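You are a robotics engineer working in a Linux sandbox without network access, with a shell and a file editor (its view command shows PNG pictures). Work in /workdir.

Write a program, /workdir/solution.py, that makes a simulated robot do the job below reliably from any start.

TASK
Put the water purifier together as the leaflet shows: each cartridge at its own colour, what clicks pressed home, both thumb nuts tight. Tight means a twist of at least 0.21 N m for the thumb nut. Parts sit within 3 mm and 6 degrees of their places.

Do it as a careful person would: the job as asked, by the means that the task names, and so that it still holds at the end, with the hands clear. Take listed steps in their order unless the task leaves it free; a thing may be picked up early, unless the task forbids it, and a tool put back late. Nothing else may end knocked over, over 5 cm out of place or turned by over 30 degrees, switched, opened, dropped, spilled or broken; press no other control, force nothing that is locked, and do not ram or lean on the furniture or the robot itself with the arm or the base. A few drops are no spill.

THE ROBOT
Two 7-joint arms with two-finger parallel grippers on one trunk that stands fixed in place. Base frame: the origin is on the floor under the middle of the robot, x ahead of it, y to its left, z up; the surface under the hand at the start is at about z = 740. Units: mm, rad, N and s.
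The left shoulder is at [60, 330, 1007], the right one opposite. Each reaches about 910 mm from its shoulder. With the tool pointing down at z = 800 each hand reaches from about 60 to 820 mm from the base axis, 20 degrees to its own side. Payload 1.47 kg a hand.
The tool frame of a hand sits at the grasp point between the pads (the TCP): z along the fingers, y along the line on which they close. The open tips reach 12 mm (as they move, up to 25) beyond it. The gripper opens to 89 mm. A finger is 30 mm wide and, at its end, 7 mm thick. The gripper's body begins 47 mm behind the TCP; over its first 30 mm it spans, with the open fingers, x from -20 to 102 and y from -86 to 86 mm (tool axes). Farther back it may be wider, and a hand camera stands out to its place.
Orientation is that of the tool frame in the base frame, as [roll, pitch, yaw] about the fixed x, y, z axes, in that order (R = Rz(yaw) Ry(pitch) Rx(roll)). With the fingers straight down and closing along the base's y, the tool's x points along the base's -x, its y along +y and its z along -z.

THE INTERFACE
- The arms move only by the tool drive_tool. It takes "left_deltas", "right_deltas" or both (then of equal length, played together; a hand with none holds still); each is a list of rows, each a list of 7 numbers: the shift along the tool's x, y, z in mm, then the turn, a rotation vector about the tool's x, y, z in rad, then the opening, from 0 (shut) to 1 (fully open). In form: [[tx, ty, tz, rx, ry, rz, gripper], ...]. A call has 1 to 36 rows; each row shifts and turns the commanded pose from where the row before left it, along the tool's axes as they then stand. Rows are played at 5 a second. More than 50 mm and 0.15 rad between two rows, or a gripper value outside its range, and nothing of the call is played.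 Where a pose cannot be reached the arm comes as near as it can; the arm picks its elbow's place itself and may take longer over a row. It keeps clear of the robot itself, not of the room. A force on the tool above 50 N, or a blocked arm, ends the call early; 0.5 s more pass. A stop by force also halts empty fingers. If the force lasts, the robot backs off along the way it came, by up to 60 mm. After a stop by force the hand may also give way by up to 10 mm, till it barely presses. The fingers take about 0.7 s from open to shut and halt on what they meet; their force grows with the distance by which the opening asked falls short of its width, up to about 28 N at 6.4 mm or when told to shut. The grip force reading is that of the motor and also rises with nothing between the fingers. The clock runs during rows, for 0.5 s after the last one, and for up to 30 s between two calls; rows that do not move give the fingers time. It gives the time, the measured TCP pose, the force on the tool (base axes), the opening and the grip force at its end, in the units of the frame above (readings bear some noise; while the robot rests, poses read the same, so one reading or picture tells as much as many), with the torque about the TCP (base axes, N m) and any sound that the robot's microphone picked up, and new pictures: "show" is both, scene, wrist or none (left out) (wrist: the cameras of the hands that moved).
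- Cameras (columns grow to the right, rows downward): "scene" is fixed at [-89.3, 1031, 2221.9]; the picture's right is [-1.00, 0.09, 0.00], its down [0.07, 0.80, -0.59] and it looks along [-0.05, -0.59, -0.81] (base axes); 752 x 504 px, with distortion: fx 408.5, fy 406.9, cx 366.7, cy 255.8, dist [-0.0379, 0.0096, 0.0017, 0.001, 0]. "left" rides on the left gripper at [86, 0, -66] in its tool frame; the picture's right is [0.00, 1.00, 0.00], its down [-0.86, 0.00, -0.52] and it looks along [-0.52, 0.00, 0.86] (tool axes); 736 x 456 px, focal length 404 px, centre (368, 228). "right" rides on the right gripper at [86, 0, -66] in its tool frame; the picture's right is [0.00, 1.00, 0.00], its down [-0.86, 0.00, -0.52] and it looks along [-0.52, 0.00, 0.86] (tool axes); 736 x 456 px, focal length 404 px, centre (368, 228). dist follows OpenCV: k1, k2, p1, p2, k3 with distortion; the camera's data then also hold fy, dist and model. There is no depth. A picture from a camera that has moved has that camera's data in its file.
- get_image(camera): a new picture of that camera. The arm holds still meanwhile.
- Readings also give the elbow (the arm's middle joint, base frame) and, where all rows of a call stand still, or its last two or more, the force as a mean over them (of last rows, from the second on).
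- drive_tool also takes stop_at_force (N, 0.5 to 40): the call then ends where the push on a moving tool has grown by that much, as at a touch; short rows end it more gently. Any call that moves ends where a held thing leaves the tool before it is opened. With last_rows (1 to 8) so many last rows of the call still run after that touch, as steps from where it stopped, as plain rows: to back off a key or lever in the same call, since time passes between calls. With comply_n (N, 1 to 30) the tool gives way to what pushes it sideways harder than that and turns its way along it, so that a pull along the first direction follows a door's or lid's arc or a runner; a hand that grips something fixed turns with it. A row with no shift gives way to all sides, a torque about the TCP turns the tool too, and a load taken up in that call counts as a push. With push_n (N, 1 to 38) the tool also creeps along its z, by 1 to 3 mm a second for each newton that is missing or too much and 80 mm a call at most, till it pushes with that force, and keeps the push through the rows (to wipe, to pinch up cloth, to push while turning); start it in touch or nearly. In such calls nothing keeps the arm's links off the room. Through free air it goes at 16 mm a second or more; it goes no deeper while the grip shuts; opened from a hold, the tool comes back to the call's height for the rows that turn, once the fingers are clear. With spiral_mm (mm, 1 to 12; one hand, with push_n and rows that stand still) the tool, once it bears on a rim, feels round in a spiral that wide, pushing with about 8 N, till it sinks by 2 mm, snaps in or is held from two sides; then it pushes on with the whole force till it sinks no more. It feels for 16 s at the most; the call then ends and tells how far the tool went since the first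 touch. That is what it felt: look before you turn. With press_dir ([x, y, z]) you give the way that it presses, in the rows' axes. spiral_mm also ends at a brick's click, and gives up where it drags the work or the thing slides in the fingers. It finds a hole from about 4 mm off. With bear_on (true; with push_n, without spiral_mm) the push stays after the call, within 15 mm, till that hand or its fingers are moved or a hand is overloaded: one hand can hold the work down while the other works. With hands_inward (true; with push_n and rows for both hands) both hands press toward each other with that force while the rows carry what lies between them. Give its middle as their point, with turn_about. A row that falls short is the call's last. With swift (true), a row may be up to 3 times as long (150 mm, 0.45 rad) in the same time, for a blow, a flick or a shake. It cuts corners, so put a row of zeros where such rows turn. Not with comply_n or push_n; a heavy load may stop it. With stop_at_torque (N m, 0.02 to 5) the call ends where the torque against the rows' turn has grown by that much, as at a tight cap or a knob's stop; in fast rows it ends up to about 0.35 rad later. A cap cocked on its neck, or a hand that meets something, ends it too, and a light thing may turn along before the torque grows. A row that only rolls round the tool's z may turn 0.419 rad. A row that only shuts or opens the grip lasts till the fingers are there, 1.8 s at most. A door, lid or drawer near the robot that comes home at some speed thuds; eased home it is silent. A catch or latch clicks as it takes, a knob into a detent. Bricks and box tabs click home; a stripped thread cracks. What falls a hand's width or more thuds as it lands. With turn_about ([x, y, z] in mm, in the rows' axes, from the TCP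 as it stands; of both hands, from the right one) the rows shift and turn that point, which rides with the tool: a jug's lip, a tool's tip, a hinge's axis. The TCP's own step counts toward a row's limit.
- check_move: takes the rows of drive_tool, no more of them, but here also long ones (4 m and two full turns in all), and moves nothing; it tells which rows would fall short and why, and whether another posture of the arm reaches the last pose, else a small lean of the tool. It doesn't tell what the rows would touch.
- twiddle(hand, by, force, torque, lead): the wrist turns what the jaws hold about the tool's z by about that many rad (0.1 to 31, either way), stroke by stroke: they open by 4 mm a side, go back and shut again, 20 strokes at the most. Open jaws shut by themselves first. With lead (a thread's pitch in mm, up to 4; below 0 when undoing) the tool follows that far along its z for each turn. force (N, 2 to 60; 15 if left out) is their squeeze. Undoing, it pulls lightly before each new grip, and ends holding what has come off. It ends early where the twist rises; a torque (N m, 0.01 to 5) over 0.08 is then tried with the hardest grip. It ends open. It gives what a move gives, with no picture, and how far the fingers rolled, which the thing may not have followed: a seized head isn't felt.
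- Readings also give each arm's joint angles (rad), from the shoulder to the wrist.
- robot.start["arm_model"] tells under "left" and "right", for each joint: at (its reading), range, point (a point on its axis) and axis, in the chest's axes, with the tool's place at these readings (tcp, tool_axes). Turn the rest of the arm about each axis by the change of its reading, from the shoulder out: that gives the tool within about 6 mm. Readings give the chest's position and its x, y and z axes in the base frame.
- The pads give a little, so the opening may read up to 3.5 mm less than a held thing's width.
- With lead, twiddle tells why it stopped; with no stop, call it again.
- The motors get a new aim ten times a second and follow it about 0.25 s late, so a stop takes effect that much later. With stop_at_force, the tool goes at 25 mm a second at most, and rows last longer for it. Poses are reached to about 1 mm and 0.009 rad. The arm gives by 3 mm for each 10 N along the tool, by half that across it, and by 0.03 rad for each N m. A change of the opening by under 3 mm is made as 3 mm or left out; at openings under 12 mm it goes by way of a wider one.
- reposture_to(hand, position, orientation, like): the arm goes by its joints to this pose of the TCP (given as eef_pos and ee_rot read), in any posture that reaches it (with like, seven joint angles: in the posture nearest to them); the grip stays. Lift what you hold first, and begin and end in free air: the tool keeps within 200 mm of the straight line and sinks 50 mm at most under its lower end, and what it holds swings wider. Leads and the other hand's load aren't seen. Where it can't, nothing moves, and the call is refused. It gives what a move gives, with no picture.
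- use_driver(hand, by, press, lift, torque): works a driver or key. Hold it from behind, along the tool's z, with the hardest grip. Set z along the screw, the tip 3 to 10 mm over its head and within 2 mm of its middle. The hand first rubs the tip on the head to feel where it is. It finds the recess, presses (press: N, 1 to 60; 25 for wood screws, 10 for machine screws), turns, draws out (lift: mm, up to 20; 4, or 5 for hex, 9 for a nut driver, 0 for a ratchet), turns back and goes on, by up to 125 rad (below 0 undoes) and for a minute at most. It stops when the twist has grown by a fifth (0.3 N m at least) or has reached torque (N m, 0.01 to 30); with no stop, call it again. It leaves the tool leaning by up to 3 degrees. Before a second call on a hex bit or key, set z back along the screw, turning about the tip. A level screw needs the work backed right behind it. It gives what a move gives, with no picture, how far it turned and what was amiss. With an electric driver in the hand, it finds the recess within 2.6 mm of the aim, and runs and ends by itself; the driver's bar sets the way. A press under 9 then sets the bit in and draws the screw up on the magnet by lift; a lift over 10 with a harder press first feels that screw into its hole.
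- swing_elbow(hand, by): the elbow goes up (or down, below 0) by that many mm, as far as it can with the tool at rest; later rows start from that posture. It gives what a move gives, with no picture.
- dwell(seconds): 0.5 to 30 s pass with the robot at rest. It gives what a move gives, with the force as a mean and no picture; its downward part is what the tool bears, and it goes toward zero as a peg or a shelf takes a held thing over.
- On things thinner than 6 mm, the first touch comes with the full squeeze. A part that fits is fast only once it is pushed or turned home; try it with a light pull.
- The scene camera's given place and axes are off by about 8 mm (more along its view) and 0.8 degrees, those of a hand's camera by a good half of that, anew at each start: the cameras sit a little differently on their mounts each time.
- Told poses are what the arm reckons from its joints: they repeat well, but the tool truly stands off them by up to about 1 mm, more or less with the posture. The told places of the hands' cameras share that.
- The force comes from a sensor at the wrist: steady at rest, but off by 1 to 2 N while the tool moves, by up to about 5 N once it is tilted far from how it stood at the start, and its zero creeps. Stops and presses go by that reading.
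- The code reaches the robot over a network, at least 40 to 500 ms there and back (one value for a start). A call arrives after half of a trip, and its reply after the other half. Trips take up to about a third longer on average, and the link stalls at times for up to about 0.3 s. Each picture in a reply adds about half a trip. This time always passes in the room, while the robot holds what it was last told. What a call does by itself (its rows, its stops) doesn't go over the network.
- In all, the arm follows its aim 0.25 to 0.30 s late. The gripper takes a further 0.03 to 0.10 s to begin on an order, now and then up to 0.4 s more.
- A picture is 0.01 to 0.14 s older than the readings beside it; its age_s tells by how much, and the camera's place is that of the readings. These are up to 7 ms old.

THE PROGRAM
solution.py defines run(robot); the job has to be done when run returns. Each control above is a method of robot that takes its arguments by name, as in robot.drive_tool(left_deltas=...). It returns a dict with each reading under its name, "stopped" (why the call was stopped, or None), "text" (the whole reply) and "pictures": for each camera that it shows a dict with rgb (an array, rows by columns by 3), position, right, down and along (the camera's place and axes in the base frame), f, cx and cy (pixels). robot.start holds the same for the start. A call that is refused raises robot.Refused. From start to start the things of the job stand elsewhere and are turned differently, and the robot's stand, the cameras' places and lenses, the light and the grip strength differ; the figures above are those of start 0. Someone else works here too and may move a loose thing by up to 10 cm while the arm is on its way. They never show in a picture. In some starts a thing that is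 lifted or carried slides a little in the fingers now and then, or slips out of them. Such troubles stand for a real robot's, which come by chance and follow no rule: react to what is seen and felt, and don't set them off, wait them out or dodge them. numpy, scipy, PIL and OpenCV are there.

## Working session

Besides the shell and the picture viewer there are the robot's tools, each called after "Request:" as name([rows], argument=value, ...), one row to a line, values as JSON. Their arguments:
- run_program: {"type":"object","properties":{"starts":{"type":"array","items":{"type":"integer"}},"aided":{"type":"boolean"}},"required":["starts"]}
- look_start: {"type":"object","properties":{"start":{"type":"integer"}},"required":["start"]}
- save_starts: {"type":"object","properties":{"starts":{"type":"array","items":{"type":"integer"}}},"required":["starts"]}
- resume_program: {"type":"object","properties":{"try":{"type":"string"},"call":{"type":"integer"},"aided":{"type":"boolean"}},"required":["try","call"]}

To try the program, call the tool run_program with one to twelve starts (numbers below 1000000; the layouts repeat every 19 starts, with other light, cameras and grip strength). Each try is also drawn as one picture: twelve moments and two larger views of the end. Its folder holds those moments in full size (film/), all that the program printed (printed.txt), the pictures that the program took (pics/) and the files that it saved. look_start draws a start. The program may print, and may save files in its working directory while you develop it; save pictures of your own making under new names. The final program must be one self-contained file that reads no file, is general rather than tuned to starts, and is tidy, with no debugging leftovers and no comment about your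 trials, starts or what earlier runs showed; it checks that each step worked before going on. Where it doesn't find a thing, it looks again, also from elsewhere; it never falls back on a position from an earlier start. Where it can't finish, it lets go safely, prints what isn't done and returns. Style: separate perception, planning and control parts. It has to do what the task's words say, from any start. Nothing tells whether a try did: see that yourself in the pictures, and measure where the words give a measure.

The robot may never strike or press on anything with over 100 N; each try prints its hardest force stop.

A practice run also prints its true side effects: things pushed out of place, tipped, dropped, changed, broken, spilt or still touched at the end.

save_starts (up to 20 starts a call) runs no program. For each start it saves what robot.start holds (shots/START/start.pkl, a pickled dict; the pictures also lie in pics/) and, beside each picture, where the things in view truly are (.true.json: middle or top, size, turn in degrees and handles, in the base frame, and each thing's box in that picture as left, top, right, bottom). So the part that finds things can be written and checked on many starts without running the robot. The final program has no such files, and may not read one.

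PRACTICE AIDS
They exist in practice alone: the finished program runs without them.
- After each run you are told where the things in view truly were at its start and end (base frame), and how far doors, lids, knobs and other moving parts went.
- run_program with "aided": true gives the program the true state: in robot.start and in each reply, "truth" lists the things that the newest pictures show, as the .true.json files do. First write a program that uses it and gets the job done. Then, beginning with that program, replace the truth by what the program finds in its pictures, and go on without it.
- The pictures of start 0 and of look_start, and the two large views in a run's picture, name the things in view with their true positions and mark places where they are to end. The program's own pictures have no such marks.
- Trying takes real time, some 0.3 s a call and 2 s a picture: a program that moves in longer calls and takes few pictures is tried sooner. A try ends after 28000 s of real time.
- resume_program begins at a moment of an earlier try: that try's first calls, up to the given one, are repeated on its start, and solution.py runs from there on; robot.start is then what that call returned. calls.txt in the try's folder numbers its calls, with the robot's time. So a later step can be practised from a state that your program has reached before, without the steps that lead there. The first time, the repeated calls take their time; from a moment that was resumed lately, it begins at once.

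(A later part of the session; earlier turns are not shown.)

Request:
run_program(starts=[19,20,21,22,23,24,25,26,27,28,29,30], aided=true)

```text
start 19: the program crashed; ended at 0 s after 0 calls; force stops 0; side effects: none; picture: runs/019_start19/film.png
truly, at the start (base frame, mm): clamp bar middle [755.0, -85.0, 764.0], turned -90.0 degrees; drip grid middle [452.0, -231.0, 756.0], turned 46.0 degrees; sediment cartridge middle [695.0, 235.0, 799.0], turned -90.0 degrees; carbon cartridge middle [604.0, 193.0, 772.0], turned 149.0 degrees; membrane cartridge middle [579.0, 293.0, 772.0], turned 129.0 degrees; mineral cartridge middle [681.0, 161.0, 772.0], turned 18.0 degrees; link piece middle [730.0, -325.0, 759.0], turned -90.0 degrees; link piece middle [738.0, -448.0, 759.0], turned -69.0 degrees; thumb nut middle [529.0, 214.0, 756.0], turned 177.0 degrees; thumb nut middle [505.0, 275.0, 756.0], turned -150.0 degrees; spout middle [605.0, -400.0, 801.0], turned -90.0 degrees; flow knob middle [808.0, -354.0, 760.0], turned -62.0 degrees; blue shorts middle [620.0, 441.0, 777.0], its own corners (two of the hem, then the upper outer ends) [[609.0, 396.0, 745.0], [739.0, 405.0, 745.0], [738.0, 509.0, 750.0], [589.0, 535.0, 746.0]], the middle of its top edge [695.0, 462.0, 745.0], 18% lying open
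truly, at the end (base frame, mm): clamp bar middle [755.0, -85.0, 764.0], turned -90.0 degrees; drip grid middle [452.0, -231.0, 756.0], turned 46.0 degrees; sediment cartridge middle [695.0, 235.0, 799.0], turned -90.0 degrees; carbon cartridge middle [604.0, 193.0, 772.0], turned 149.0 degrees; membrane cartridge middle [579.0, 293.0, 772.0], turned 129.0 degrees; mineral cartridge middle [681.0, 161.0, 772.0], turned 18.0 degrees; link piece middle [730.0, -325.0, 759.0], turned -90.0 degrees; link piece middle [738.0, -448.0, 759.0], turned -69.0 degrees; thumb nut middle [529.0, 214.0, 756.0], turned 177.0 degrees; thumb nut middle [505.0, 275.0, 756.0], turned -150.0 degrees; spout middle [605.0, -400.0, 801.0], turned -90.0 degrees; flow knob middle [808.0, -354.0, 760.0], turned -62.0 degrees; blue shorts middle [620.0, 441.0, 777.0], its own corners (two of the hem, then the upper outer ends) [[609.0, 396.0, 745.0], [739.0, 405.0, 745.0], [738.0, 509.0, 750.0], [589.0, 535.0, 746.0]], the middle of its top edge [695.0, 462.0, 745.0], 18% lying open
Traceback (most recent call last):
  File "solution.py", line 11, in run
    b,_=find(robot.start,'purifier base')
        ~~~~^^^^^^^^^^^^^^^^^^^^^^^^^^^^^
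  File "/workdir/devlib.py", line 89, in find
    return np.array(T[0]['centre']),T[0]['yaw']
                    ~^^^
IndexError: list index out of range

start 20: the program ran to its end; ended at 56 s after 27 calls; force stops 0; side effects: none; picture: runs/019_start20/film.png
truly, at the start (base frame, mm): clamp bar middle [755.0, -35.0, 764.0], turned -90.0 degrees; drip grid middle [442.0, -192.0, 750.0], turned 67.0 degrees; sediment cartridge middle [695.0, 285.0, 799.0], turned -90.0 degrees; carbon cartridge middle [620.0, 230.0, 772.0], turned 80.0 degrees; membrane cartridge middle [556.0, 334.0, 772.0], turned 31.0 degrees; mineral cartridge middle [695.0, 200.0, 799.0], turned -90.0 degrees; link piece middle [750.0, -307.0, 759.0], turned -173.0 degrees; link piece middle [670.0, -275.0, 759.0], turned -90.0 degrees; thumb nut middle [438.0, 132.0, 747.0], turned 175.0 degrees; thumb nut middle [348.0, 283.0, 747.0], turned -43.0 degrees; spout middle [605.0, -350.0, 800.0], turned -90.0 degrees; flow knob middle [709.0, -457.0, 756.0], turned 180.0 degrees; purifier base middle [609.0, -35.0, 823.0], turned -90.0 degrees; brown purifier board middle [655.0, -35.0, 751.0], turned -90.0 degrees
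truly, at the end (base frame, mm): clamp bar middle [755.0, -35.0, 764.0], turned -90.0 degrees; drip grid middle [442.0, -192.0, 750.0], turned 67.0 degrees; sediment cartridge middle [695.0, 285.0, 799.0], turned -90.0 degrees; carbon cartridge middle [620.0, 230.0, 772.0], turned 80.0 degrees; membrane cartridge middle [556.0, 334.0, 772.0], turned 31.0 degrees; mineral cartridge middle [695.0, 200.0, 799.0], turned -90.0 degrees; link piece middle [750.0, -307.0, 759.0], turned -173.0 degrees; link piece middle [670.0, -275.0, 759.0], turned -90.0 degrees; thumb nut middle [438.0, 132.0, 747.0], turned 175.0 degrees; thumb nut middle [348.0, 283.0, 747.0], turned -43.0 degrees; spout middle [605.0, -350.0, 800.0], turned -90.0 degrees; flow knob middle [709.0, -457.0, 756.0], turned 180.0 degrees
0.0, 0.002] F [-0.1, 0.1, 0.2] T [-0.02, -0.02, -0.01] w 88.8 0.1 []
   q [-0.485, -0.782, -0.009, 2.361, -0.007, 1.56, -0.489]
   canon [[ 0.54  0.07 -0.    1.93 -0.42  0.7   0.81]] [0.]
reposture_to t 32.6 p [590.5, -59.8, 1037.6] [-3.14, -0.543, -0.005] F [0.6, 0.0, -0.7] T [-0.04, 0.03, 0.02] w 88.8 0.0 []
   q [0.442, 0.077, 0.105, 1.927, -0.438, 0.71, 0.822]
hold t 33.5 p [590.5, -60.3, 1037.5] [-3.141, -0.543, 0.002] F [0.6, 0.0, -0.9] T [-0.04, 0.03, 0.02] w 88.8 0.1 []
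   canon [[ 0.14  0.26  0.01  1.99  1.05  0.91 -1.94]] [0.]
reposture_to t 37.4 p [593.9, -123.0, 930.6] [3.141, -0.808, 1.398] F [-0.5, -0.3, -0.7] T [0.09, -0.11, -0.05] w 88.8 0.2 []
   q [0.119, 0.26, 0.026, 1.991, 1.042, 0.911, -1.941]
hold t 38.1 p [594.1, -123.1, 930.8] [3.141, -0.806, 1.398] F [-0.7, -0.4, -0.7] T [0.09, -0.13, -0.06] w 88.8 0.1 []
   canon [[0.3  0.38 0.   1.65 0.07 1.1  1.84]] [0.]
reposture_to t 43.2 p [609.4, -147.2, 934.3] [-3.139, 0.064, -1.568] F [0.0, 0.3, -0.6] T [-0.04, 0.0, 0.0] w 88.8 0.1 []
   q [0.311, 0.375, -0.012, 1.653, 0.073, 1.094, 1.834]
hold t 44.0 p [609.4, -147.0, 934.1] [-3.139, 0.064, -1.568] F [-0.1, 0.2, -0.2] T [-0.03, -0.02, 0.0] w 88.8 0.0 []
   canon [[ 0.01 -0.05 -0.    2.27 -0.02  0.29  0.03]] [0.]
reposture_to t 46.9 p [623.6, -325.0, 1002.9] [-3.14, -0.632, -0.002] F [0.8, -0.1, -0.9] T [-0.03, 0.01, 0.01] w 88.8 0.0 []
   q [0.035, -0.052, -0.026, 2.272, -0.019, 0.29, 0.026]
hold t 47.7 p [623.8, -324.8, 1003.2] [-3.138, -0.632, -0.003] F [0.9, -0.1, -0.9] T [-0.03, 0.03, 0.02] w 88.8 0.1 []
   canon [[ 0.14 -0.62 -0.    2.63 -0.1   0.68  0.2 ]] [0.]
reposture_to t 49.2 p [448.3, -284.6, 1010.0] [3.138, -0.463, 0.0] F [0.5, 0.2, -0.9] T [-0.06, 0.02, -0.01] w 88.8 0.0 []
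   q [0.138, -0.623, 0.005, 2.639, -0.101, 0.67, 0.208]
hold t 50.0 p [448.8, -284.6, 1010.2] [3.14, -0.459, -0.002] F [0.8, 0.1, -0.7] T [-0.04, 0.07, 0.01] w 88.8 0.0 []
   canon [[ 0.    0.36  0.    1.56  0.11  1.18 -1.26]] [0.]
reposture_to t 52.5 p [646.6, -307.4, 972.9] [-3.14, -0.11, 1.22] F [-0.1, 0.1, 0.0] T [-0.03, -0.02, 0.0] w 88.8 0.0 []
   q [0.003, 0.367, -0.003, 1.559, 0.115, 1.183, -1.262]
hold t 53.3 p [646.2, -307.6, 972.8] [-3.14, -0.11, 1.218] F [-0.1, 0.1, 0.0] T [-0.02, -0.03, 0.0] w 88.8 0.1 []
   canon [[-0.5  -0.78  0.    2.36  0.    1.56 -0.5 ]] [0.]
reposture_to t 55.5 p [279.6, -450.3, 1079.6] [-3.139, -0.005, 0.0] F [0.1, 0.0, 0.2] T [-0.02, 0.01, 0.0] w 88.8 0.0 []
   q [-0.485, -0.782, -0.012, 2.361, -0.003, 1.559, -0.494]

start 21: the program ran to its end; ended at 56 s after 27 calls; force stops 0; side effects: none; picture: runs/019_start21/film.png
truly, at the start (base frame, mm): clamp bar middle [755.0, -85.0, 764.0], turned -90.0 degrees; drip grid middle [488.0, -404.0, 759.0], turned 120.0 degrees; sediment cartridge middle [682.0, 258.0, 772.0], turned 25.0 degrees; carbon cartridge middle [558.0, 152.0, 772.0], turned 14.0 degrees; membrane cartridge middle [546.0, 268.0, 772.0], turned -70.0 degrees; mineral cartridge middle [636.0, 141.0, 772.0], turned -92.0 degrees; link piece middle [647.0, -426.0, 759.0], turned 102.0 degrees; link piece middle [742.0, -358.0, 759.0], turned -111.0 degrees; thumb nut middle [497.0, 208.0, 756.0], turned -147.0 degrees; thumb nut middle [478.0, 266.0, 752.0], turned -106.0 degrees; spout middle [605.0, -400.0, 801.0], turned -90.0 degrees; flow knob middle [818.0, -357.0, 760.0], turned 25.0 degrees; purifier base middle [608.0, -85.0, 823.0], turned -90.0 degrees; brown purifier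 board middle [655.0, -85.0, 751.0], turned -90.0 degrees; blue shorts middle [620.0, 441.0, 777.0], its own corners (two of the hem, then the upper outer ends) [[609.0, 396.0, 745.0], [739.0, 405.0, 745.0], [738.0, 509.0, 750.0], [589.0, 535.0, 746.0]], the middle of its top edge [695.0, 462.0, 745.0], 18% lying open; washing basket middle [640.0, 448.0, 780.0], turned 0.0 degrees
truly, at the end (base frame, mm): clamp bar middle [755.0, -85.0, 764.0], turned -90.0 degrees; drip grid middle [488.0, -404.0, 759.0], turned 120.0 degrees; sediment cartridge middle [682.0, 258.0, 772.0], turned 25.0 degrees; carbon cartridge middle [558.0, 152.0, 772.0], turned 14.0 degrees; membrane cartridge middle [546.0, 268.0, 772.0], turned -70.0 degrees; mineral cartridge middle [636.0, 141.0, 772.0], turned -92.0 degrees; link piece middle [647.0, -426.0, 759.0], turned 102.0 degrees; link piece middle [742.0, -358.0, 759.0], turned -111.0 degrees; thumb nut middle [497.0, 208.0, 756.0], turned -147.0 degrees; thumb nut middle [478.0, 266.0, 752.0], turned -106.0 degrees; spout middle [605.0, -400.0, 801.0], turned -90.0 degrees; flow knob middle [818.0, -357.0, 760.0], turned 25.0 degrees
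0.1, 1079.8] [-3.14, -0.006, 0.002] F [-0.6, 0.2, 0.3] T [-0.01, -0.1, 0.0] w 88.7 0.1 []
   q [-0.49, -0.785, -0.007, 2.363, -0.003, 1.559, -0.492]
   canon [[ 0.54  0.07 -0.    1.93 -0.42  0.7   0.81]] [0.]
reposture_to t 32.7 p [590.5, -59.6, 1037.9] [-3.142, -0.545, -0.004] F [0.8, -0.7, 0.1] T [0.1, 0.1, 0.09] w 88.7 0.0 []
   q [0.442, 0.077, 0.105, 1.927, -0.44, 0.71, 0.82]
hold t 33.6 p [590.5, -59.9, 1037.8] [-3.14, -0.545, -0.004] F [1.0, -1.0, 0.2] T [0.13, 0.13, 0.1] w 88.7 0.1 []
   canon [[ 0.03  0.25  0.01  2.    1.01  0.99 -1.99]] [0.]
reposture_to t 37.6 p [592.6, -173.3, 931.7] [3.14, -0.806, 1.398] F [-1.1, 1.8, -2.3] T [0.05, -0.17, -0.15] w 88.7 0.1 []
   q [-0.045, 0.244, 0.086, 2.007, 0.99, 0.972, -1.983]
hold t 38.4 p [592.4, -173.3, 931.3] [-3.141, -0.805, 1.396] F [-1.0, 1.9, -2.1] T [0.02, -0.16, -0.14] w 88.7 0.1 []
   canon [[0.21 0.33 0.   1.71 0.07 1.08 1.75]] [0.]
reposture_to t 43.5 p [608.6, -196.8, 934.7] [-3.142, 0.064, -1.569] F [0.1, 0.2, 0.0] T [-0.03, 0.0, 0.01] w 88.7 0.2 []
   q [0.26, 0.33, -0.051, 1.714, 0.091, 1.086, 1.738]
hold t 44.3 p [608.9, -197.0, 934.7] [-3.142, 0.066, -1.569] F [0.1, 0.3, -0.1] T [-0.05, 0.0, 0.01] w 88.7 0.1 []
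   canon [[-0.08 -0.05  0.    2.26  0.16  0.3  -0.22]] [0.]
reposture_to t 47.4 p [622.9, -374.9, 1003.1] [-3.14, -0.634, -0.005] F [1.0, -0.8, 0.0] T [0.1, 0.1, 0.09] w 88.7 0.0 []
   q [-0.023, -0.049, -0.058, 2.265, 0.15, 0.297, -0.206]
hold t 48.2 p [622.9, -374.8, 1003.4] [-3.14, -0.632, -0.005] F [1.1, -0.9, 0.1] T [0.1, 0.13, 0.09] w 88.7 0.1 []
   canon [[-0.02 -0.64  0.    2.65  0.01  0.67 -0.02]] [0.]
reposture_to t 49.9 p [447.6, -335.2, 1010.7] [3.14, -0.461, 0.003] F [0.8, -0.6, 0.1] T [0.09, 0.11, 0.06] w 88.7 0.0 []
   q [-0.017, -0.641, 0.002, 2.651, 0.012, 0.67, -0.026]
hold t 50.7 p [447.9, -335.3, 1010.6] [3.14, -0.459, 0.003] F [0.9, -0.6, 0.2] T [0.08, 0.13, 0.06] w 88.7 0.0 []
   canon [[-0.09  0.37  0.    1.55  0.11  1.19 -1.35]] [0.]
reposture_to t 53.1 p [645.6, -357.2, 972.6] [-3.14, -0.108, 1.218] F [0.0, 0.2, -0.4] T [-0.03, -0.02, 0.01] w 88.7 0.1 []
   q [-0.08, 0.37, -0.005, 1.552, 0.115, 1.196, -1.346]
hold t 53.9 p [645.3, -357.3, 973.0] [-3.141, -0.108, 1.216] F [0.0, 0.1, -0.3] T [-0.02, -0.01, 0.01] w 88.7 0.1 []
   canon [[-0.5  -0.78  0.    2.36  0.    1.56 -0.5 ]] [0.]
reposture_to t 56.1 p [279.9, -450.2, 1079.8] [3.14, 0.0, -0.002] F [0.2, -0.1, 0.3] T [0.0, 0.03, 0.01] w 88.7 0.0 []
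   q [-0.482, -0.78, -0.01, 2.36, -0.009, 1.56, -0.489]

start 22: the program ran to its end; ended at 60 s after 27 calls; force stops 0; side effects: none; picture: runs/019_start22/film.png
truly, at the start (base frame, mm): clamp bar middle [755.0, -35.0, 764.0], turned -90.0 degrees; drip grid middle [469.0, -345.0, 757.0], turned 76.0 degrees; sediment cartridge middle [656.0, 343.0, 772.0], turned -115.0 degrees; carbon cartridge middle [642.0, 206.0, 772.0], turned -19.0 degrees; membrane cartridge middle [565.0, 335.0, 772.0], turned -60.0 degrees; mineral cartridge middle [695.0, 200.0, 799.0], turned -90.0 degrees; link piece middle [694.0, -405.0, 759.0], turned -11.0 degrees; link piece middle [721.0, -286.0, 759.0], turned 93.0 degrees; thumb nut middle [469.0, 157.0, 747.0], turned 7.0 degrees; thumb nut middle [344.0, 149.0, 747.0], turned -107.0 degrees; spout middle [605.0, -350.0, 800.0], turned -90.0 degrees; flow knob middle [803.0, -361.0, 760.0], turned -1.0 degrees; purifier base middle [608.0, -35.0, 823.0], turned -90.0 degrees; brown purifier board middle [655.0, -35.0, 751.0], turned -90.0 degrees
truly, at the end (base frame, mm): clamp bar middle [755.0, -35.0, 764.0], turned -90.0 degrees; drip grid middle [469.0, -345.0, 757.0], turned 76.0 degrees; sediment cartridge middle [656.0, 343.0, 772.0], turned -115.0 degrees; carbon cartridge middle [642.0, 206.0, 772.0], turned -19.0 degrees; membrane cartridge middle [565.0, 335.0, 772.0], turned -60.0 degrees; mineral cartridge middle [695.0, 200.0, 799.0], turned -90.0 degrees; link piece middle [694.0, -405.0, 759.0], turned -11.0 degrees; link piece middle [721.0, -286.0, 759.0], turned 93.0 degrees; thumb nut middle [469.0, 157.0, 747.0], turned 7.0 degrees; thumb nut middle [344.0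, 149.0, 747.0], turned -107.0 degrees; spout middle [605.0, -350.0, 800.0], turned -90.0 degrees; flow knob middle [803.0, -361.0, 760.0], turned -1.0 degrees
.9] [3.14, -0.004, -0.001] F [0.3, 0.2, 0.0] T [-0.02, 0.04, -0.01] w 88.7 0.0 []
   q [-0.485, -0.78, -0.012, 2.36, -0.005, 1.56, -0.496]
   canon [[ 0.54  0.07 -0.    1.93 -0.42  0.7   0.81]] [0.]
reposture_to t 34.7 p [590.6, -60.4, 1037.5] [3.14, -0.543, 0.002] F [0.3, 0.2, -0.6] T [-0.02, -0.01, -0.02] w 88.7 0.0 []
   q [0.438, 0.075, 0.106, 1.929, -0.436, 0.71, 0.813]
hold t 36.3 p [590.6, -60.6, 1038.4] [3.14, -0.543, 0.002] F [0.4, 0.3, -0.8] T [-0.03, -0.02, -0.02] w 88.7 0.0 []
   canon [[ 0.14  0.26  0.01  2.    1.05  0.91 -1.94]] [0.]
reposture_to t 40.3 p [593.1, -123.1, 930.5] [-3.139, -0.808, 1.396] F [0.4, 0.4, 0.6] T [-0.12, 0.08, 0.05] w 88.7 0.1 []
   q [0.096, 0.26, 0.049, 1.993, 1.035, 0.909, -1.937]
hold t 41.2 p [593.2, -123.1, 930.6] [-3.139, -0.808, 1.395] F [0.3, 0.6, 0.5] T [-0.11, 0.06, 0.03] w 88.7 0.1 []
   canon [[0.3  0.37 0.   1.65 0.07 1.1  1.84]] [0.]
reposture_to t 46.4 p [609.1, -147.1, 934.1] [-3.14, 0.065, -1.573] F [0.1, 0.3, 0.1] T [-0.04, 0.03, 0.01] w 88.7 0.0 []
   q [0.337, 0.374, -0.044, 1.655, 0.087, 1.094, 1.831]
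hold t 47.3 p [609.0, -147.0, 934.2] [-3.14, 0.065, -1.573] F [0.2, 0.2, 0.2] T [-0.04, 0.05, 0.0] w 88.7 0.0 []
   canon [[ 0.01 -0.06 -0.    2.27 -0.02  0.29  0.02]] [0.]
reposture_to t 50.4 p [622.5, -325.1, 1003.7] [-3.137, -0.632, -0.005] F [0.6, 0.5, -0.3] T [-0.05, 0.06, -0.05] w 88.7 0.1 []
   q [0.068, -0.058, -0.059, 2.276, -0.021, 0.291, 0.03]
hold t 51.3 p [622.6, -325.0, 1003.7] [-3.137, -0.632, -0.007] F [0.8, 0.3, -0.2] T [-0.02, 0.09, -0.03] w 88.7 0.0 []
   canon [[ 0.14 -0.62 -0.    2.64 -0.1   0.68  0.2 ]] [0.]
reposture_to t 52.9 p [447.7, -285.4, 1010.6] [-3.141, -0.46, 0.0] F [0.6, 0.2, 0.5] T [-0.04, 0.11, 0.0] w 88.7 0.0 []
   q [0.14, -0.627, 0.0, 2.639, -0.099, 0.675, 0.202]
hold t 53.8 p [447.9, -285.0, 1010.4] [3.141, -0.456, 0.0] F [0.6, 0.5, 0.0] T [-0.06, 0.09, -0.03] w 88.7 0.0 []
   canon [[ 0.    0.36  0.    1.57  0.11  1.18 -1.26]] [0.]
reposture_to t 56.4 p [645.7, -307.8, 972.5] [-3.14, -0.11, 1.225] F [-0.2, 0.2, 0.7] T [-0.03, -0.02, -0.01] w 88.7 0.0 []
   q [0.01, 0.363, -0.012, 1.564, 0.117, 1.182, -1.269]
hold t 57.3 p [645.4, -308.0, 972.8] [3.141, -0.11, 1.224] F [-0.1, -0.1, 0.6] T [0.0, -0.01, -0.01] w 88.7 0.1 []
   canon [[-0.5  -0.78  0.    2.36  0.    1.56 -0.5 ]] [0.]
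reposture_to t 59.5 p [279.4, -450.2, 1079.6] [-3.142, -0.005, 0.003] F [-0.4, 0.0, 0.1] T [0.0, -0.05, 0.0] w 88.7 0.1 []
   q [-0.482, -0.785, -0.012, 2.363, -0.007, 1.559, -0.494]

start 23: the program ran to its end; ended at 60 s after 27 calls; force stops 0; side effects: none; picture: runs/019_start23/film.png
truly, at the start (base frame, mm): clamp bar middle [805.0, -35.0, 764.0], turned -90.0 degrees; drip grid middle [554.0, -383.0, 759.0], turned 66.0 degrees; sediment cartridge middle [719.0, 304.0, 772.0], turned -117.0 degrees; carbon cartridge middle [622.0, 205.0, 772.0], turned 23.0 degrees; membrane cartridge middle [655.0, 285.0, 799.0], turned -90.0 degrees; mineral cartridge middle [693.0, 212.0, 772.0], turned 40.0 degrees; link piece middle [747.0, -271.0, 759.0], turned 76.0 degrees; link piece middle [863.0, -352.0, 759.0], turned 147.0 degrees; thumb nut middle [431.0, 126.0, 747.0], turned -135.0 degrees; thumb nut middle [528.0, 241.0, 753.0], turned -47.0 degrees; spout middle [655.0, -350.0, 800.0], turned -90.0 degrees; flow knob middle [776.0, -436.0, 760.0], turned -91.0 degrees; purifier base middle [658.0, -35.0, 823.0], turned -90.0 degrees; brown purifier board middle [705.0, -35.0, 751.0], turned -90.0 degrees
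truly, at the end (base frame, mm): clamp bar middle [805.0, -35.0, 764.0], turned -90.0 degrees; drip grid middle [554.0, -383.0, 759.0], turned 66.0 degrees; sediment cartridge middle [719.0, 304.0, 772.0], turned -117.0 degrees; carbon cartridge middle [622.0, 205.0, 772.0], turned 23.0 degrees; membrane cartridge middle [655.0, 285.0, 799.0], turned -90.0 degrees; mineral cartridge middle [693.0, 212.0, 772.0], turned 40.0 degrees; link piece middle [747.0, -271.0, 759.0], turned 76.0 degrees; link piece middle [863.0, -352.0, 759.0], turned 147.0 degrees; thumb nut middle [431.0, 126.0, 747.0], turned -135.0 degrees; thumb nut middle [528.0, 241.0, 753.0], turned -47.0 degrees; spout middle [655.0, -350.0, 800.0], turned -90.0 degrees; flow knob middle [776.0, -436.0, 760.0], turned -91.0 degrees
 449.6, 1080.3] [3.141, 0.0, 0.002] F [-0.3, 0.1, 0.2] T [0.0, -0.05, 0.0] w 88.8 0.0 []
   q [-0.483, -0.778, -0.009, 2.358, -0.007, 1.564, -0.489]
   canon [[ 0.54  0.07 -0.    1.93 -0.42  0.7   0.81]] [0.]
reposture_to t 34.9 p [591.1, -59.9, 1037.9] [3.141, -0.545, 0.0] F [0.7, 0.6, 0.0] T [-0.05, 0.09, -0.05] w 88.8 0.0 []
   q [0.403, 0.077, 0.141, 1.929, -0.442, 0.709, 0.819]
hold t 35.9 p [591.1, -60.0, 1038.0] [-3.14, -0.545, -0.002] F [0.5, 1.0, 0.4] T [-0.11, 0.1, -0.08] w 88.8 0.0 []
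   canon [[ 0.12  0.41  0.01  1.79  1.    0.96 -1.89]] [0.]
reposture_to t 39.9 p [643.2, -123.1, 930.6] [-3.137, -0.803, 1.391] F [0.5, 0.4, 0.3] T [-0.06, 0.04, 0.03] w 88.8 0.0 []
   q [0.113, 0.407, 0.012, 1.785, 0.995, 0.955, -1.878]
hold t 40.9 p [643.1, -123.0, 930.9] [-3.137, -0.803, 1.391] F [0.4, 0.5, 0.6] T [-0.09, 0.04, 0.02] w 88.8 0.0 []
   canon [[0.28 0.55 0.   1.39 0.07 1.19 1.82]] [0.]
reposture_to t 46.0 p [658.6, -146.9, 934.5] [-3.14, 0.068, -1.575] F [0.0, -0.2, 0.4] T [0.02, 0.0, -0.01] w 88.8 0.0 []
   q [0.304, 0.548, -0.04, 1.389, 0.091, 1.185, 1.812]
hold t 46.9 p [658.5, -146.6, 934.5] [-3.14, 0.068, -1.571] F [0.0, -0.1, 0.5] T [0.01, 0.0, -0.01] w 88.8 0.1 []
   canon [[ 0.01  0.1  -0.    2.09 -0.02  0.32  0.02]] [0.]
reposture_to t 50.0 p [672.7, -324.9, 1003.6] [-3.14, -0.634, 0.0] F [0.6, 1.3, 0.6] T [-0.15, 0.13, -0.12] w 88.8 0.1 []
   q [-0.065, 0.101, 0.073, 2.089, -0.033, 0.318, 0.035]
hold t 51.0 p [673.0, -325.0, 1003.5] [-3.14, -0.634, -0.002] F [0.7, 1.1, 0.5] T [-0.12, 0.14, -0.1] w 88.8 0.0 []
   canon [[ 0.12 -0.43 -0.    2.5  -0.09  0.62  0.18]] [0.]
reposture_to t 52.7 p [497.8, -285.0, 1010.6] [3.141, -0.461, 0.0] F [0.4, 0.7, 0.2] T [-0.08, 0.08, -0.05] w 88.8 0.0 []
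   q [0.113, -0.431, 0.005, 2.503, -0.091, 0.613, 0.182]
hold t 53.7 p [497.9, -284.9, 1010.7] [3.141, -0.461, 0.0] F [0.3, 0.9, 0.4] T [-0.11, 0.07, -0.06] w 88.8 0.1 []
   canon [[-0.    0.56  0.    1.27  0.11  1.28 -1.25]] [0.]
reposture_to t 56.3 p [695.5, -307.0, 973.1] [-3.141, -0.107, 1.22] F [0.4, -0.1, 0.4] T [0.01, 0.05, 0.0] w 88.8 0.1 []
   q [-0.026, 0.557, 0.038, 1.271, 0.084, 1.278, -1.236]
hold t 57.2 p [695.4, -307.0, 973.0] [-3.141, -0.107, 1.22] F [0.1, -0.2, -0.1] T [0.03, 0.01, 0.0] w 88.8 0.0 []
   canon [[-0.5  -0.78 -0.    2.36 -0.    1.56 -0.5 ]] [0.]
reposture_to t 59.7 p [279.4, -450.5, 1080.1] [3.141, 0.0, -0.005] F [-0.2, -0.4, 0.4] T [0.05, -0.03, 0.0] w 88.8 0.1 []
   q [-0.483, -0.78, -0.012, 2.358, -0.009, 1.562, -0.487]

start 24: the program crashed; ended at 0 s after 0 calls; force stops 0; side effects: none; picture: runs/019_start24/film.png
truly, at the start (base frame, mm): clamp bar middle [755.0, -85.0, 764.0], turned -90.0 degrees; drip grid middle [501.0, -379.0, 759.0], turned -131.0 degrees; sediment cartridge middle [695.0, 235.0, 799.0], turned -90.0 degrees; carbon cartridge middle [602.0, 134.0, 772.0], turned -14.0 degrees; membrane cartridge middle [587.0, 266.0, 772.0], turned -15.0 degrees; mineral cartridge middle [691.0, 174.0, 772.0], turned 49.0 degrees; link piece middle [736.0, -357.0, 759.0], turned -15.0 degrees; link piece middle [772.0, -421.0, 759.0], turned -177.0 degrees; thumb nut middle [525.0, 301.0, 756.0], turned 75.0 degrees; spout middle [605.0, -400.0, 800.0], turned -90.0 degrees; flow knob middle [649.0, -404.0, 760.0], turned -149.0 degrees; rice bin lever middle [675.0, 665.0, 836.0], slid to -0.0 (shut 0.0, open 40.0); blue shorts middle [620.0, 441.0, 777.0], its own corners (two of the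 hem, then the upper outer ends) [[609.0, 396.0, 745.0], [739.0, 405.0, 745.0], [738.0, 509.0, 750.0], [589.0, 535.0, 746.0]], the middle of its top edge [695.0, 462.0, 745.0], 18% lying open; washing basket middle [640.0, 448.0, 780.0], turned 0.0 degrees
truly, at the end (base frame, mm): clamp bar middle [755.0, -85.0, 764.0], turned -90.0 degrees; drip grid middle [501.0, -379.0, 759.0], turned -131.0 degrees; sediment cartridge middle [695.0, 235.0, 799.0], turned -90.0 degrees; carbon cartridge middle [602.0, 134.0, 772.0], turned -14.0 degrees; membrane cartridge middle [587.0, 266.0, 772.0], turned -15.0 degrees; mineral cartridge middle [691.0, 174.0, 772.0], turned 49.0 degrees; link piece middle [736.0, -357.0, 759.0], turned -15.0 degrees; link piece middle [772.0, -421.0, 759.0], turned -177.0 degrees; thumb nut middle [525.0, 301.0, 756.0], turned 75.0 degrees; spout middle [605.0, -400.0, 800.0], turned -90.0 degrees; flow knob middle [649.0, -404.0, 760.0], turned -149.0 degrees; rice bin lever middle [675.0, 665.0, 836.0], slid to -0.0 (shut 0.0, open 40.0); blue shorts middle [620.0, 441.0, 777.0], its own corners (two of the hem, then the upper outer ends) [[609.0, 396.0, 745.0], [739.0, 405.0, 745.0], [738.0, 509.0, 750.0], [589.0, 535.0, 746.0]], the middle of its top edge [695.0, 462.0, 745.0], 18% lying open; washing basket middle [640.0, 448.0, 780.0], turned 0.0 degrees
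truly, parts that move: rice bin lever slides from 0 (shut) to 40 (open) mm: -0 at the start, -0 to -0 on the way, -0 at the end
Traceback (most recent call last):
  File "solution.py", line 11, in run
    b,_=find(robot.start,'purifier base')
        ~~~~^^^^^^^^^^^^^^^^^^^^^^^^^^^^^
  File "/workdir/devlib.py", line 89, in find
    return np.array(T[0]['centre']),T[0]['yaw']
                    ~^^^
IndexError: list index out of range

start 25: the program ran to its end; ended at 56 s after 27 calls; force stops 0; side effects: none; picture: runs/019_start25/film.png
truly, at the start (base frame, mm): clamp bar middle [755.0, 65.0, 764.0], turned -90.0 degrees; drip grid middle [524.0, -266.0, 759.0], turned 117.0 degrees; sediment cartridge middle [695.0, 385.0, 799.0], turned -90.0 degrees; carbon cartridge middle [605.0, 300.0, 799.0], turned -90.0 degrees; membrane cartridge middle [605.0, 385.0, 799.0], turned -90.0 degrees; mineral cartridge middle [694.0, 273.0, 772.0], turned -27.0 degrees; link piece middle [772.0, -308.0, 759.0], turned 146.0 degrees; link piece middle [712.0, -210.0, 759.0], turned -12.0 degrees; thumb nut middle [434.0, 231.0, 747.0], turned -161.0 degrees; thumb nut middle [539.0, 335.0, 756.0], turned 46.0 degrees; spout middle [605.0, -250.0, 800.0], turned -90.0 degrees; flow knob middle [666.0, -316.0, 760.0], turned -95.0 degrees; purifier base middle [609.0, 65.0, 823.0], turned -90.0 degrees; brown purifier board middle [655.0, 65.0, 751.0], turned -90.0 degrees
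truly, at the end (base frame, mm): clamp bar middle [755.0, 65.0, 764.0], turned -90.0 degrees; drip grid middle [524.0, -266.0, 759.0], turned 117.0 degrees; sediment cartridge middle [695.0, 385.0, 799.0], turned -90.0 degrees; carbon cartridge middle [605.0, 300.0, 799.0], turned -90.0 degrees; membrane cartridge middle [605.0, 385.0, 799.0], turned -90.0 degrees; mineral cartridge middle [694.0, 273.0, 772.0], turned -27.0 degrees; link piece middle [772.0, -308.0, 759.0], turned 146.0 degrees; thumb nut middle [434.0, 231.0, 747.0], turned -161.0 degrees; thumb nut middle [539.0, 335.0, 756.0], turned 46.0 degrees
 [279.4, 449.8, 1080.2] [3.14, -0.002, 0.003] F [-0.3, 0.1, -0.1] T [0.0, -0.05, 0.0] w 88.8 0.0 []
   q [-0.489, -0.782, -0.007, 2.36, -0.003, 1.562, -0.492]
   canon [[ 0.54  0.07 -0.    1.93 -0.42  0.7   0.81]] [0.]
reposture_to t 33.1 p [590.4, -59.6, 1036.9] [3.135, -0.545, 0.004] F [0.1, -0.1, -0.7] T [0.03, -0.03, 0.01] w 88.8 0.1 []
   q [0.424, 0.077, 0.122, 1.929, -0.445, 0.71, 0.819]
hold t 34.0 p [590.6, -59.6, 1038.1] [3.138, -0.546, 0.004] F [0.1, 0.1, 0.0] T [-0.02, 0.02, -0.02] w 88.8 0.0 []
   canon [[ 0.34  0.33  0.01  1.91  1.1   0.78 -1.83]] [0.]
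reposture_to t 37.8 p [594.1, -22.8, 931.1] [3.14, -0.805, 1.396] F [0.0, -0.5, 0.4] T [0.02, 0.02, 0.02] w 88.8 0.1 []
   q [0.3, 0.328, 0.058, 1.915, 1.079, 0.761, -1.815]
hold t 38.6 p [594.0, -23.1, 931.3] [3.14, -0.803, 1.396] F [0.1, -0.3, 0.3] T [0.01, 0.03, 0.03] w 88.8 0.2 []
   canon [[0.46 0.51 0.   1.45 0.07 1.15 2.  ]] [0.]
reposture_to t 43.7 p [609.9, -46.6, 934.7] [3.141, 0.068, -1.571] F [0.1, -0.1, -0.2] T [0.02, 0.03, 0.0] w 88.8 0.1 []
   q [0.49, 0.511, -0.047, 1.449, 0.093, 1.155, 1.984]
hold t 44.5 p [609.7, -46.5, 934.6] [3.141, 0.068, -1.569] F [0.1, -0.3, -0.1] T [0.04, 0.02, 0.0] w 88.8 0.1 []
   canon [[ 0.19 -0.02 -0.    2.22 -0.34  0.34  0.48]] [0.]
reposture_to t 47.1 p [623.2, -225.6, 1003.3] [-3.14, -0.632, 0.0] F [0.3, -0.1, -0.4] T [0.01, 0.02, 0.0] w 88.8 0.1 []
   q [0.257, -0.019, -0.068, 2.218, -0.34, 0.337, 0.476]
hold t 47.9 p [623.6, -225.3, 1003.2] [-3.138, -0.632, -0.004] F [0.3, 0.2, -0.4] T [-0.02, 0.01, -0.02] w 88.8 0.2 []
   canon [[ 0.43 -0.5  -0.    2.54 -0.29  0.7   0.61]] [0.]
reposture_to t 49.3 p [448.6, -184.9, 1010.1] [3.138, -0.463, 0.0] F [0.1, 0.1, -0.1] T [-0.01, 0.02, 0.0] w 88.8 0.0 []
   q [0.401, -0.503, 0.024, 2.543, -0.278, 0.696, 0.602]
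hold t 50.1 p [448.7, -184.9, 1010.2] [3.138, -0.459, 0.002] F [0.3, 0.1, 0.0] T [0.0, 0.05, -0.01] w 88.8 0.1 []
   canon [[ 0.17  0.39  0.    1.52  0.1   1.17 -1.09]] [0.]
reposture_to t 52.9 p [647.0, -207.4, 972.9] [-3.14, -0.103, 1.225] F [0.2, -0.3, 0.0] T [0.04, 0.05, 0.0] w 88.8 0.1 []
   q [0.178, 0.4, -0.007, 1.511, 0.101, 1.182, -1.089]
hold t 53.7 p [646.7, -207.4, 973.0] [-3.14, -0.103, 1.224] F [0.1, -0.1, -0.1] T [0.02, 0.04, 0.0] w 88.8 0.0 []
   canon [[-0.5  -0.78  0.    2.36  0.    1.56 -0.5 ]] [0.]
reposture_to t 55.9 p [279.2, -449.7, 1079.6] [3.138, -0.004, 0.0] F [0.0, 0.2, 0.2] T [-0.02, 0.02, 0.0] w 88.8 0.1 []
   q [-0.487, -0.787, -0.007, 2.365, -0.007, 1.559, -0.492]

start 26: the program ran to its end; ended at 63 s after 27 calls; force stops 0; side effects: none; picture: runs/019_start26/film.png
truly, at the start (base frame, mm): clamp bar middle [755.0, -85.0, 764.0], turned -90.0 degrees; drip grid middle [493.0, -328.0, 759.0], turned -141.0 degrees; sediment cartridge middle [695.0, 235.0, 799.0], turned -90.0 degrees; carbon cartridge middle [553.0, 172.0, 772.0], turned -49.0 degrees; membrane cartridge middle [603.0, 306.0, 772.0], turned 85.0 degrees; mineral cartridge middle [631.0, 232.0, 772.0], turned 34.0 degrees; link piece middle [730.0, -325.0, 759.0], turned -90.0 degrees; link piece middle [778.0, -419.0, 759.0], turned -26.0 degrees; thumb nut middle [389.0, 163.0, 747.0], turned -137.0 degrees; thumb nut middle [363.0, 272.0, 747.0], turned -106.0 degrees; spout middle [605.0, -400.0, 800.0], turned -90.0 degrees; flow knob middle [706.0, -485.0, 760.0], turned -11.0 degrees; purifier base middle [608.0, -85.0, 823.0], turned -90.0 degrees; blue shorts middle [620.0, 441.0, 777.0], its own corners (two of the hem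, then the upper outer ends) [[609.0, 396.0, 745.0], [739.0, 405.0, 745.0], [738.0, 509.0, 750.0], [589.0, 535.0, 746.0]], the middle of its top edge [695.0, 462.0, 745.0], 18% lying open; washing basket middle [640.0, 448.0, 780.0], turned 0.0 degrees; brown purifier board middle [655.0, -85.0, 751.0], turned -90.0 degrees
truly, at the end (base frame, mm): clamp bar middle [755.0, -85.0, 764.0], turned -90.0 degrees; drip grid middle [493.0, -328.0, 759.0], turned -141.0 degrees; sediment cartridge middle [695.0, 235.0, 799.0], turned -90.0 degrees; carbon cartridge middle [553.0, 172.0, 772.0], turned -49.0 degrees; membrane cartridge middle [603.0, 306.0, 772.0], turned 85.0 degrees; mineral cartridge middle [631.0, 232.0, 772.0], turned 34.0 degrees; link piece middle [730.0, -325.0, 759.0], turned -90.0 degrees; link piece middle [778.0, -419.0, 759.0], turned -26.0 degrees; thumb nut middle [389.0, 163.0, 747.0], turned -137.0 degrees; thumb nut middle [363.0, 272.0, 747.0], turned -106.0 degrees; spout middle [605.0, -400.0, 800.0], turned -90.0 degrees; flow knob middle [706.0, -485.0, 760.0], turned -11.0 degrees
002] F [-0.3, 0.5, 0.0] T [-0.07, -0.05, 0.01] w 88.9 0.1 []
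   q [-0.482, -0.78, -0.012, 2.36, -0.005, 1.56, -0.489]
   canon [[ 0.54  0.08 -0.    1.93 -0.42  0.7   0.81]] [0.]
reposture_to t 37.1 p [590.7, -59.5, 1038.0] [3.136, -0.543, 0.004] F [0.0, 0.8, 0.3] T [-0.07, -0.03, -0.04] w 88.9 0.1 []
   q [0.408, 0.079, 0.138, 1.923, -0.442, 0.716, 0.815]
hold t 38.1 p [590.8, -59.8, 1038.0] [3.14, -0.546, 0.005] F [-0.1, 0.1, 0.1] T [-0.01, -0.04, 0.0] w 88.9 0.1 []
   canon [[ 0.03  0.25  0.01  2.    1.01  0.99 -1.99]] [0.]
reposture_to t 42.4 p [593.4, -173.1, 931.0] [-3.135, -0.806, 1.393] F [-0.2, 0.4, -0.1] T [-0.02, -0.04, -0.05] w 88.9 0.1 []
   q [-0.007, 0.25, 0.042, 1.998, 0.995, 0.988, -1.983]
hold t 43.4 p [593.4, -173.0, 931.0] [-3.135, -0.806, 1.393] F [-0.2, 0.4, 0.1] T [-0.03, -0.05, -0.05] w 88.9 0.2 []
   canon [[0.21 0.33 0.   1.71 0.07 1.08 1.75]] [0.]
reposture_to t 48.9 p [608.7, -196.5, 934.2] [3.141, 0.065, -1.571] F [0.0, 0.1, -0.2] T [-0.02, 0.01, -0.01] w 88.9 0.1 []
   q [0.237, 0.333, -0.024, 1.71, 0.08, 1.086, 1.749]
hold t 49.9 p [608.6, -196.4, 934.3] [3.141, 0.065, -1.571] F [-0.1, 0.1, -0.2] T [-0.02, -0.01, -0.01] w 88.9 0.1 []
   canon [[-0.08 -0.05  0.    2.26  0.16  0.3  -0.22]] [0.]
reposture_to t 53.2 p [622.7, -375.8, 1003.9] [-3.141, -0.63, 0.002] F [0.0, 0.2, 0.0] T [-0.03, -0.02, -0.02] w 88.9 0.1 []
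   q [-0.045, -0.051, -0.037, 2.262, 0.159, 0.304, -0.222]
hold t 54.3 p [622.9, -375.4, 1003.7] [-3.141, -0.63, 0.002] F [0.0, 0.1, 0.0] T [-0.02, -0.02, -0.01] w 88.9 0.0 []
   canon [[-0.02 -0.64  0.    2.65  0.01  0.67 -0.02]] [0.]
reposture_to t 56.0 p [447.3, -335.1, 1010.5] [-3.142, -0.462, -0.002] F [-0.1, -0.1, -0.1] T [0.02, -0.03, 0.02] w 88.9 0.0 []
   q [-0.017, -0.642, 0.002, 2.653, 0.012, 0.668, -0.023]
hold t 57.1 p [447.4, -334.8, 1010.4] [-3.14, -0.459, -0.002] F [0.0, 0.0, 0.0] T [0.0, -0.01, 0.01] w 88.9 0.0 []
   canon [[-0.09  0.37  0.    1.55  0.11  1.19 -1.35]] [0.]
reposture_to t 59.7 p [645.1, -357.4, 972.7] [3.141, -0.106, 1.224] F [0.1, 0.1, -0.2] T [-0.02, 0.02, 0.0] w 88.9 0.1 []
   q [-0.077, 0.368, -0.009, 1.555, 0.113, 1.194, -1.349]
hold t 60.7 p [645.2, -357.3, 972.9] [3.14, -0.106, 1.222] F [-0.1, 0.1, 0.0] T [-0.02, -0.01, 0.0] w 88.9 0.1 []
   canon [[-0.5  -0.78  0.    2.36  0.    1.56 -0.5 ]] [0.]
reposture_to t 63.1 p [279.9, -450.1, 1080.3] [3.14, -0.001, 0.002] F [0.1, 0.0, -0.1] T [-0.02, 0.01, -0.01] w 88.9 0.1 []
   q [-0.487, -0.782, -0.007, 2.36, -0.007, 1.56, -0.494]

start 27: the program crashed; ended at 0 s after 0 calls; force stops 0; side effects: none; picture: runs/019_start27/film.png
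truly, at the start (base frame, mm): clamp bar middle [805.0, 15.0, 764.0], turned -90.0 degrees; drip grid middle [549.0, -269.0, 759.0], turned -139.0 degrees; sediment cartridge middle [742.0, 375.0, 772.0], turned 89.0 degrees; carbon cartridge middle [685.0, 263.0, 772.0], turned -1.0 degrees; membrane cartridge middle [569.0, 339.0, 772.0], turned 14.0 degrees; mineral cartridge middle [745.0, 250.0, 799.0], turned -90.0 degrees; link piece middle [738.0, -405.0, 757.0], turned -157.0 degrees; link piece middle [723.0, -282.0, 759.0], turned -180.0 degrees; thumb nut middle [388.0, 171.0, 747.0], turned 18.0 degrees; thumb nut middle [528.0, 404.0, 753.0], turned -121.0 degrees; spout middle [655.0, -300.0, 801.0], turned -90.0 degrees; flow knob middle [828.0, -248.0, 760.0], turned -25.0 degrees; blue shorts middle [669.0, 542.0, 777.0], its own corners (two of the hem, then the upper outer ends) [[659.0, 496.0, 745.0], [789.0, 505.0, 745.0], [787.0, 610.0, 750.0], [639.0, 635.0, 746.0]], the middle of its top edge [745.0, 562.0, 745.0], 18% lying open; washing basket middle [690.0, 548.0, 780.0], turned 0.0 degrees; rice bin lever middle [725.0, 765.0, 836.0], slid to -0.0 (shut 0.0, open 40.0)
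truly, at the end (base frame, mm): clamp bar middle [805.0, 15.0, 764.0], turned -90.0 degrees; drip grid middle [549.0, -269.0, 759.0], turned -139.0 degrees; sediment cartridge middle [742.0, 375.0, 772.0], turned 89.0 degrees; carbon cartridge middle [685.0, 263.0, 772.0], turned -1.0 degrees; membrane cartridge middle [569.0, 339.0, 772.0], turned 14.0 degrees; mineral cartridge middle [745.0, 250.0, 799.0], turned -90.0 degrees; link piece middle [738.0, -405.0, 757.0], turned -157.0 degrees; link piece middle [723.0, -282.0, 759.0], turned -180.0 degrees; thumb nut middle [388.0, 171.0, 747.0], turned 18.0 degrees; thumb nut middle [528.0, 404.0, 753.0], turned -121.0 degrees; spout middle [655.0, -300.0, 801.0], turned -90.0 degrees; flow knob middle [828.0, -248.0, 760.0], turned -25.0 degrees; blue shorts middle [669.0, 542.0, 777.0], its own corners (two of the hem, then the upper outer ends) [[659.0, 496.0, 745.0], [789.0, 505.0, 745.0], [787.0, 610.0, 750.0], [639.0, 635.0, 746.0]], the middle of its top edge [745.0, 562.0, 745.0], 18% lying open; washing basket middle [690.0, 548.0, 780.0], turned 0.0 degrees; rice bin lever middle [725.0, 765.0, 836.0], slid to -0.0 (shut 0.0, open 40.0)
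truly, parts that move: rice bin lever slides from 0 (shut) to 40 (open) mm: -0 at the start, -0 to -0 on the way, -0 at the end
Traceback (most recent call last):
  File "solution.py", line 11, in run
    b,_=find(robot.start,'purifier base')
        ~~~~^^^^^^^^^^^^^^^^^^^^^^^^^^^^^
  File "/workdir/devlib.py", line 89, in find
    return np.array(T[0]['centre']),T[0]['yaw']
                    ~^^^
IndexError: list index out of range

start 28: the program ran to its end; ended at 57 s after 27 calls; force stops 0; side effects: none; picture: runs/019_start28/film.png
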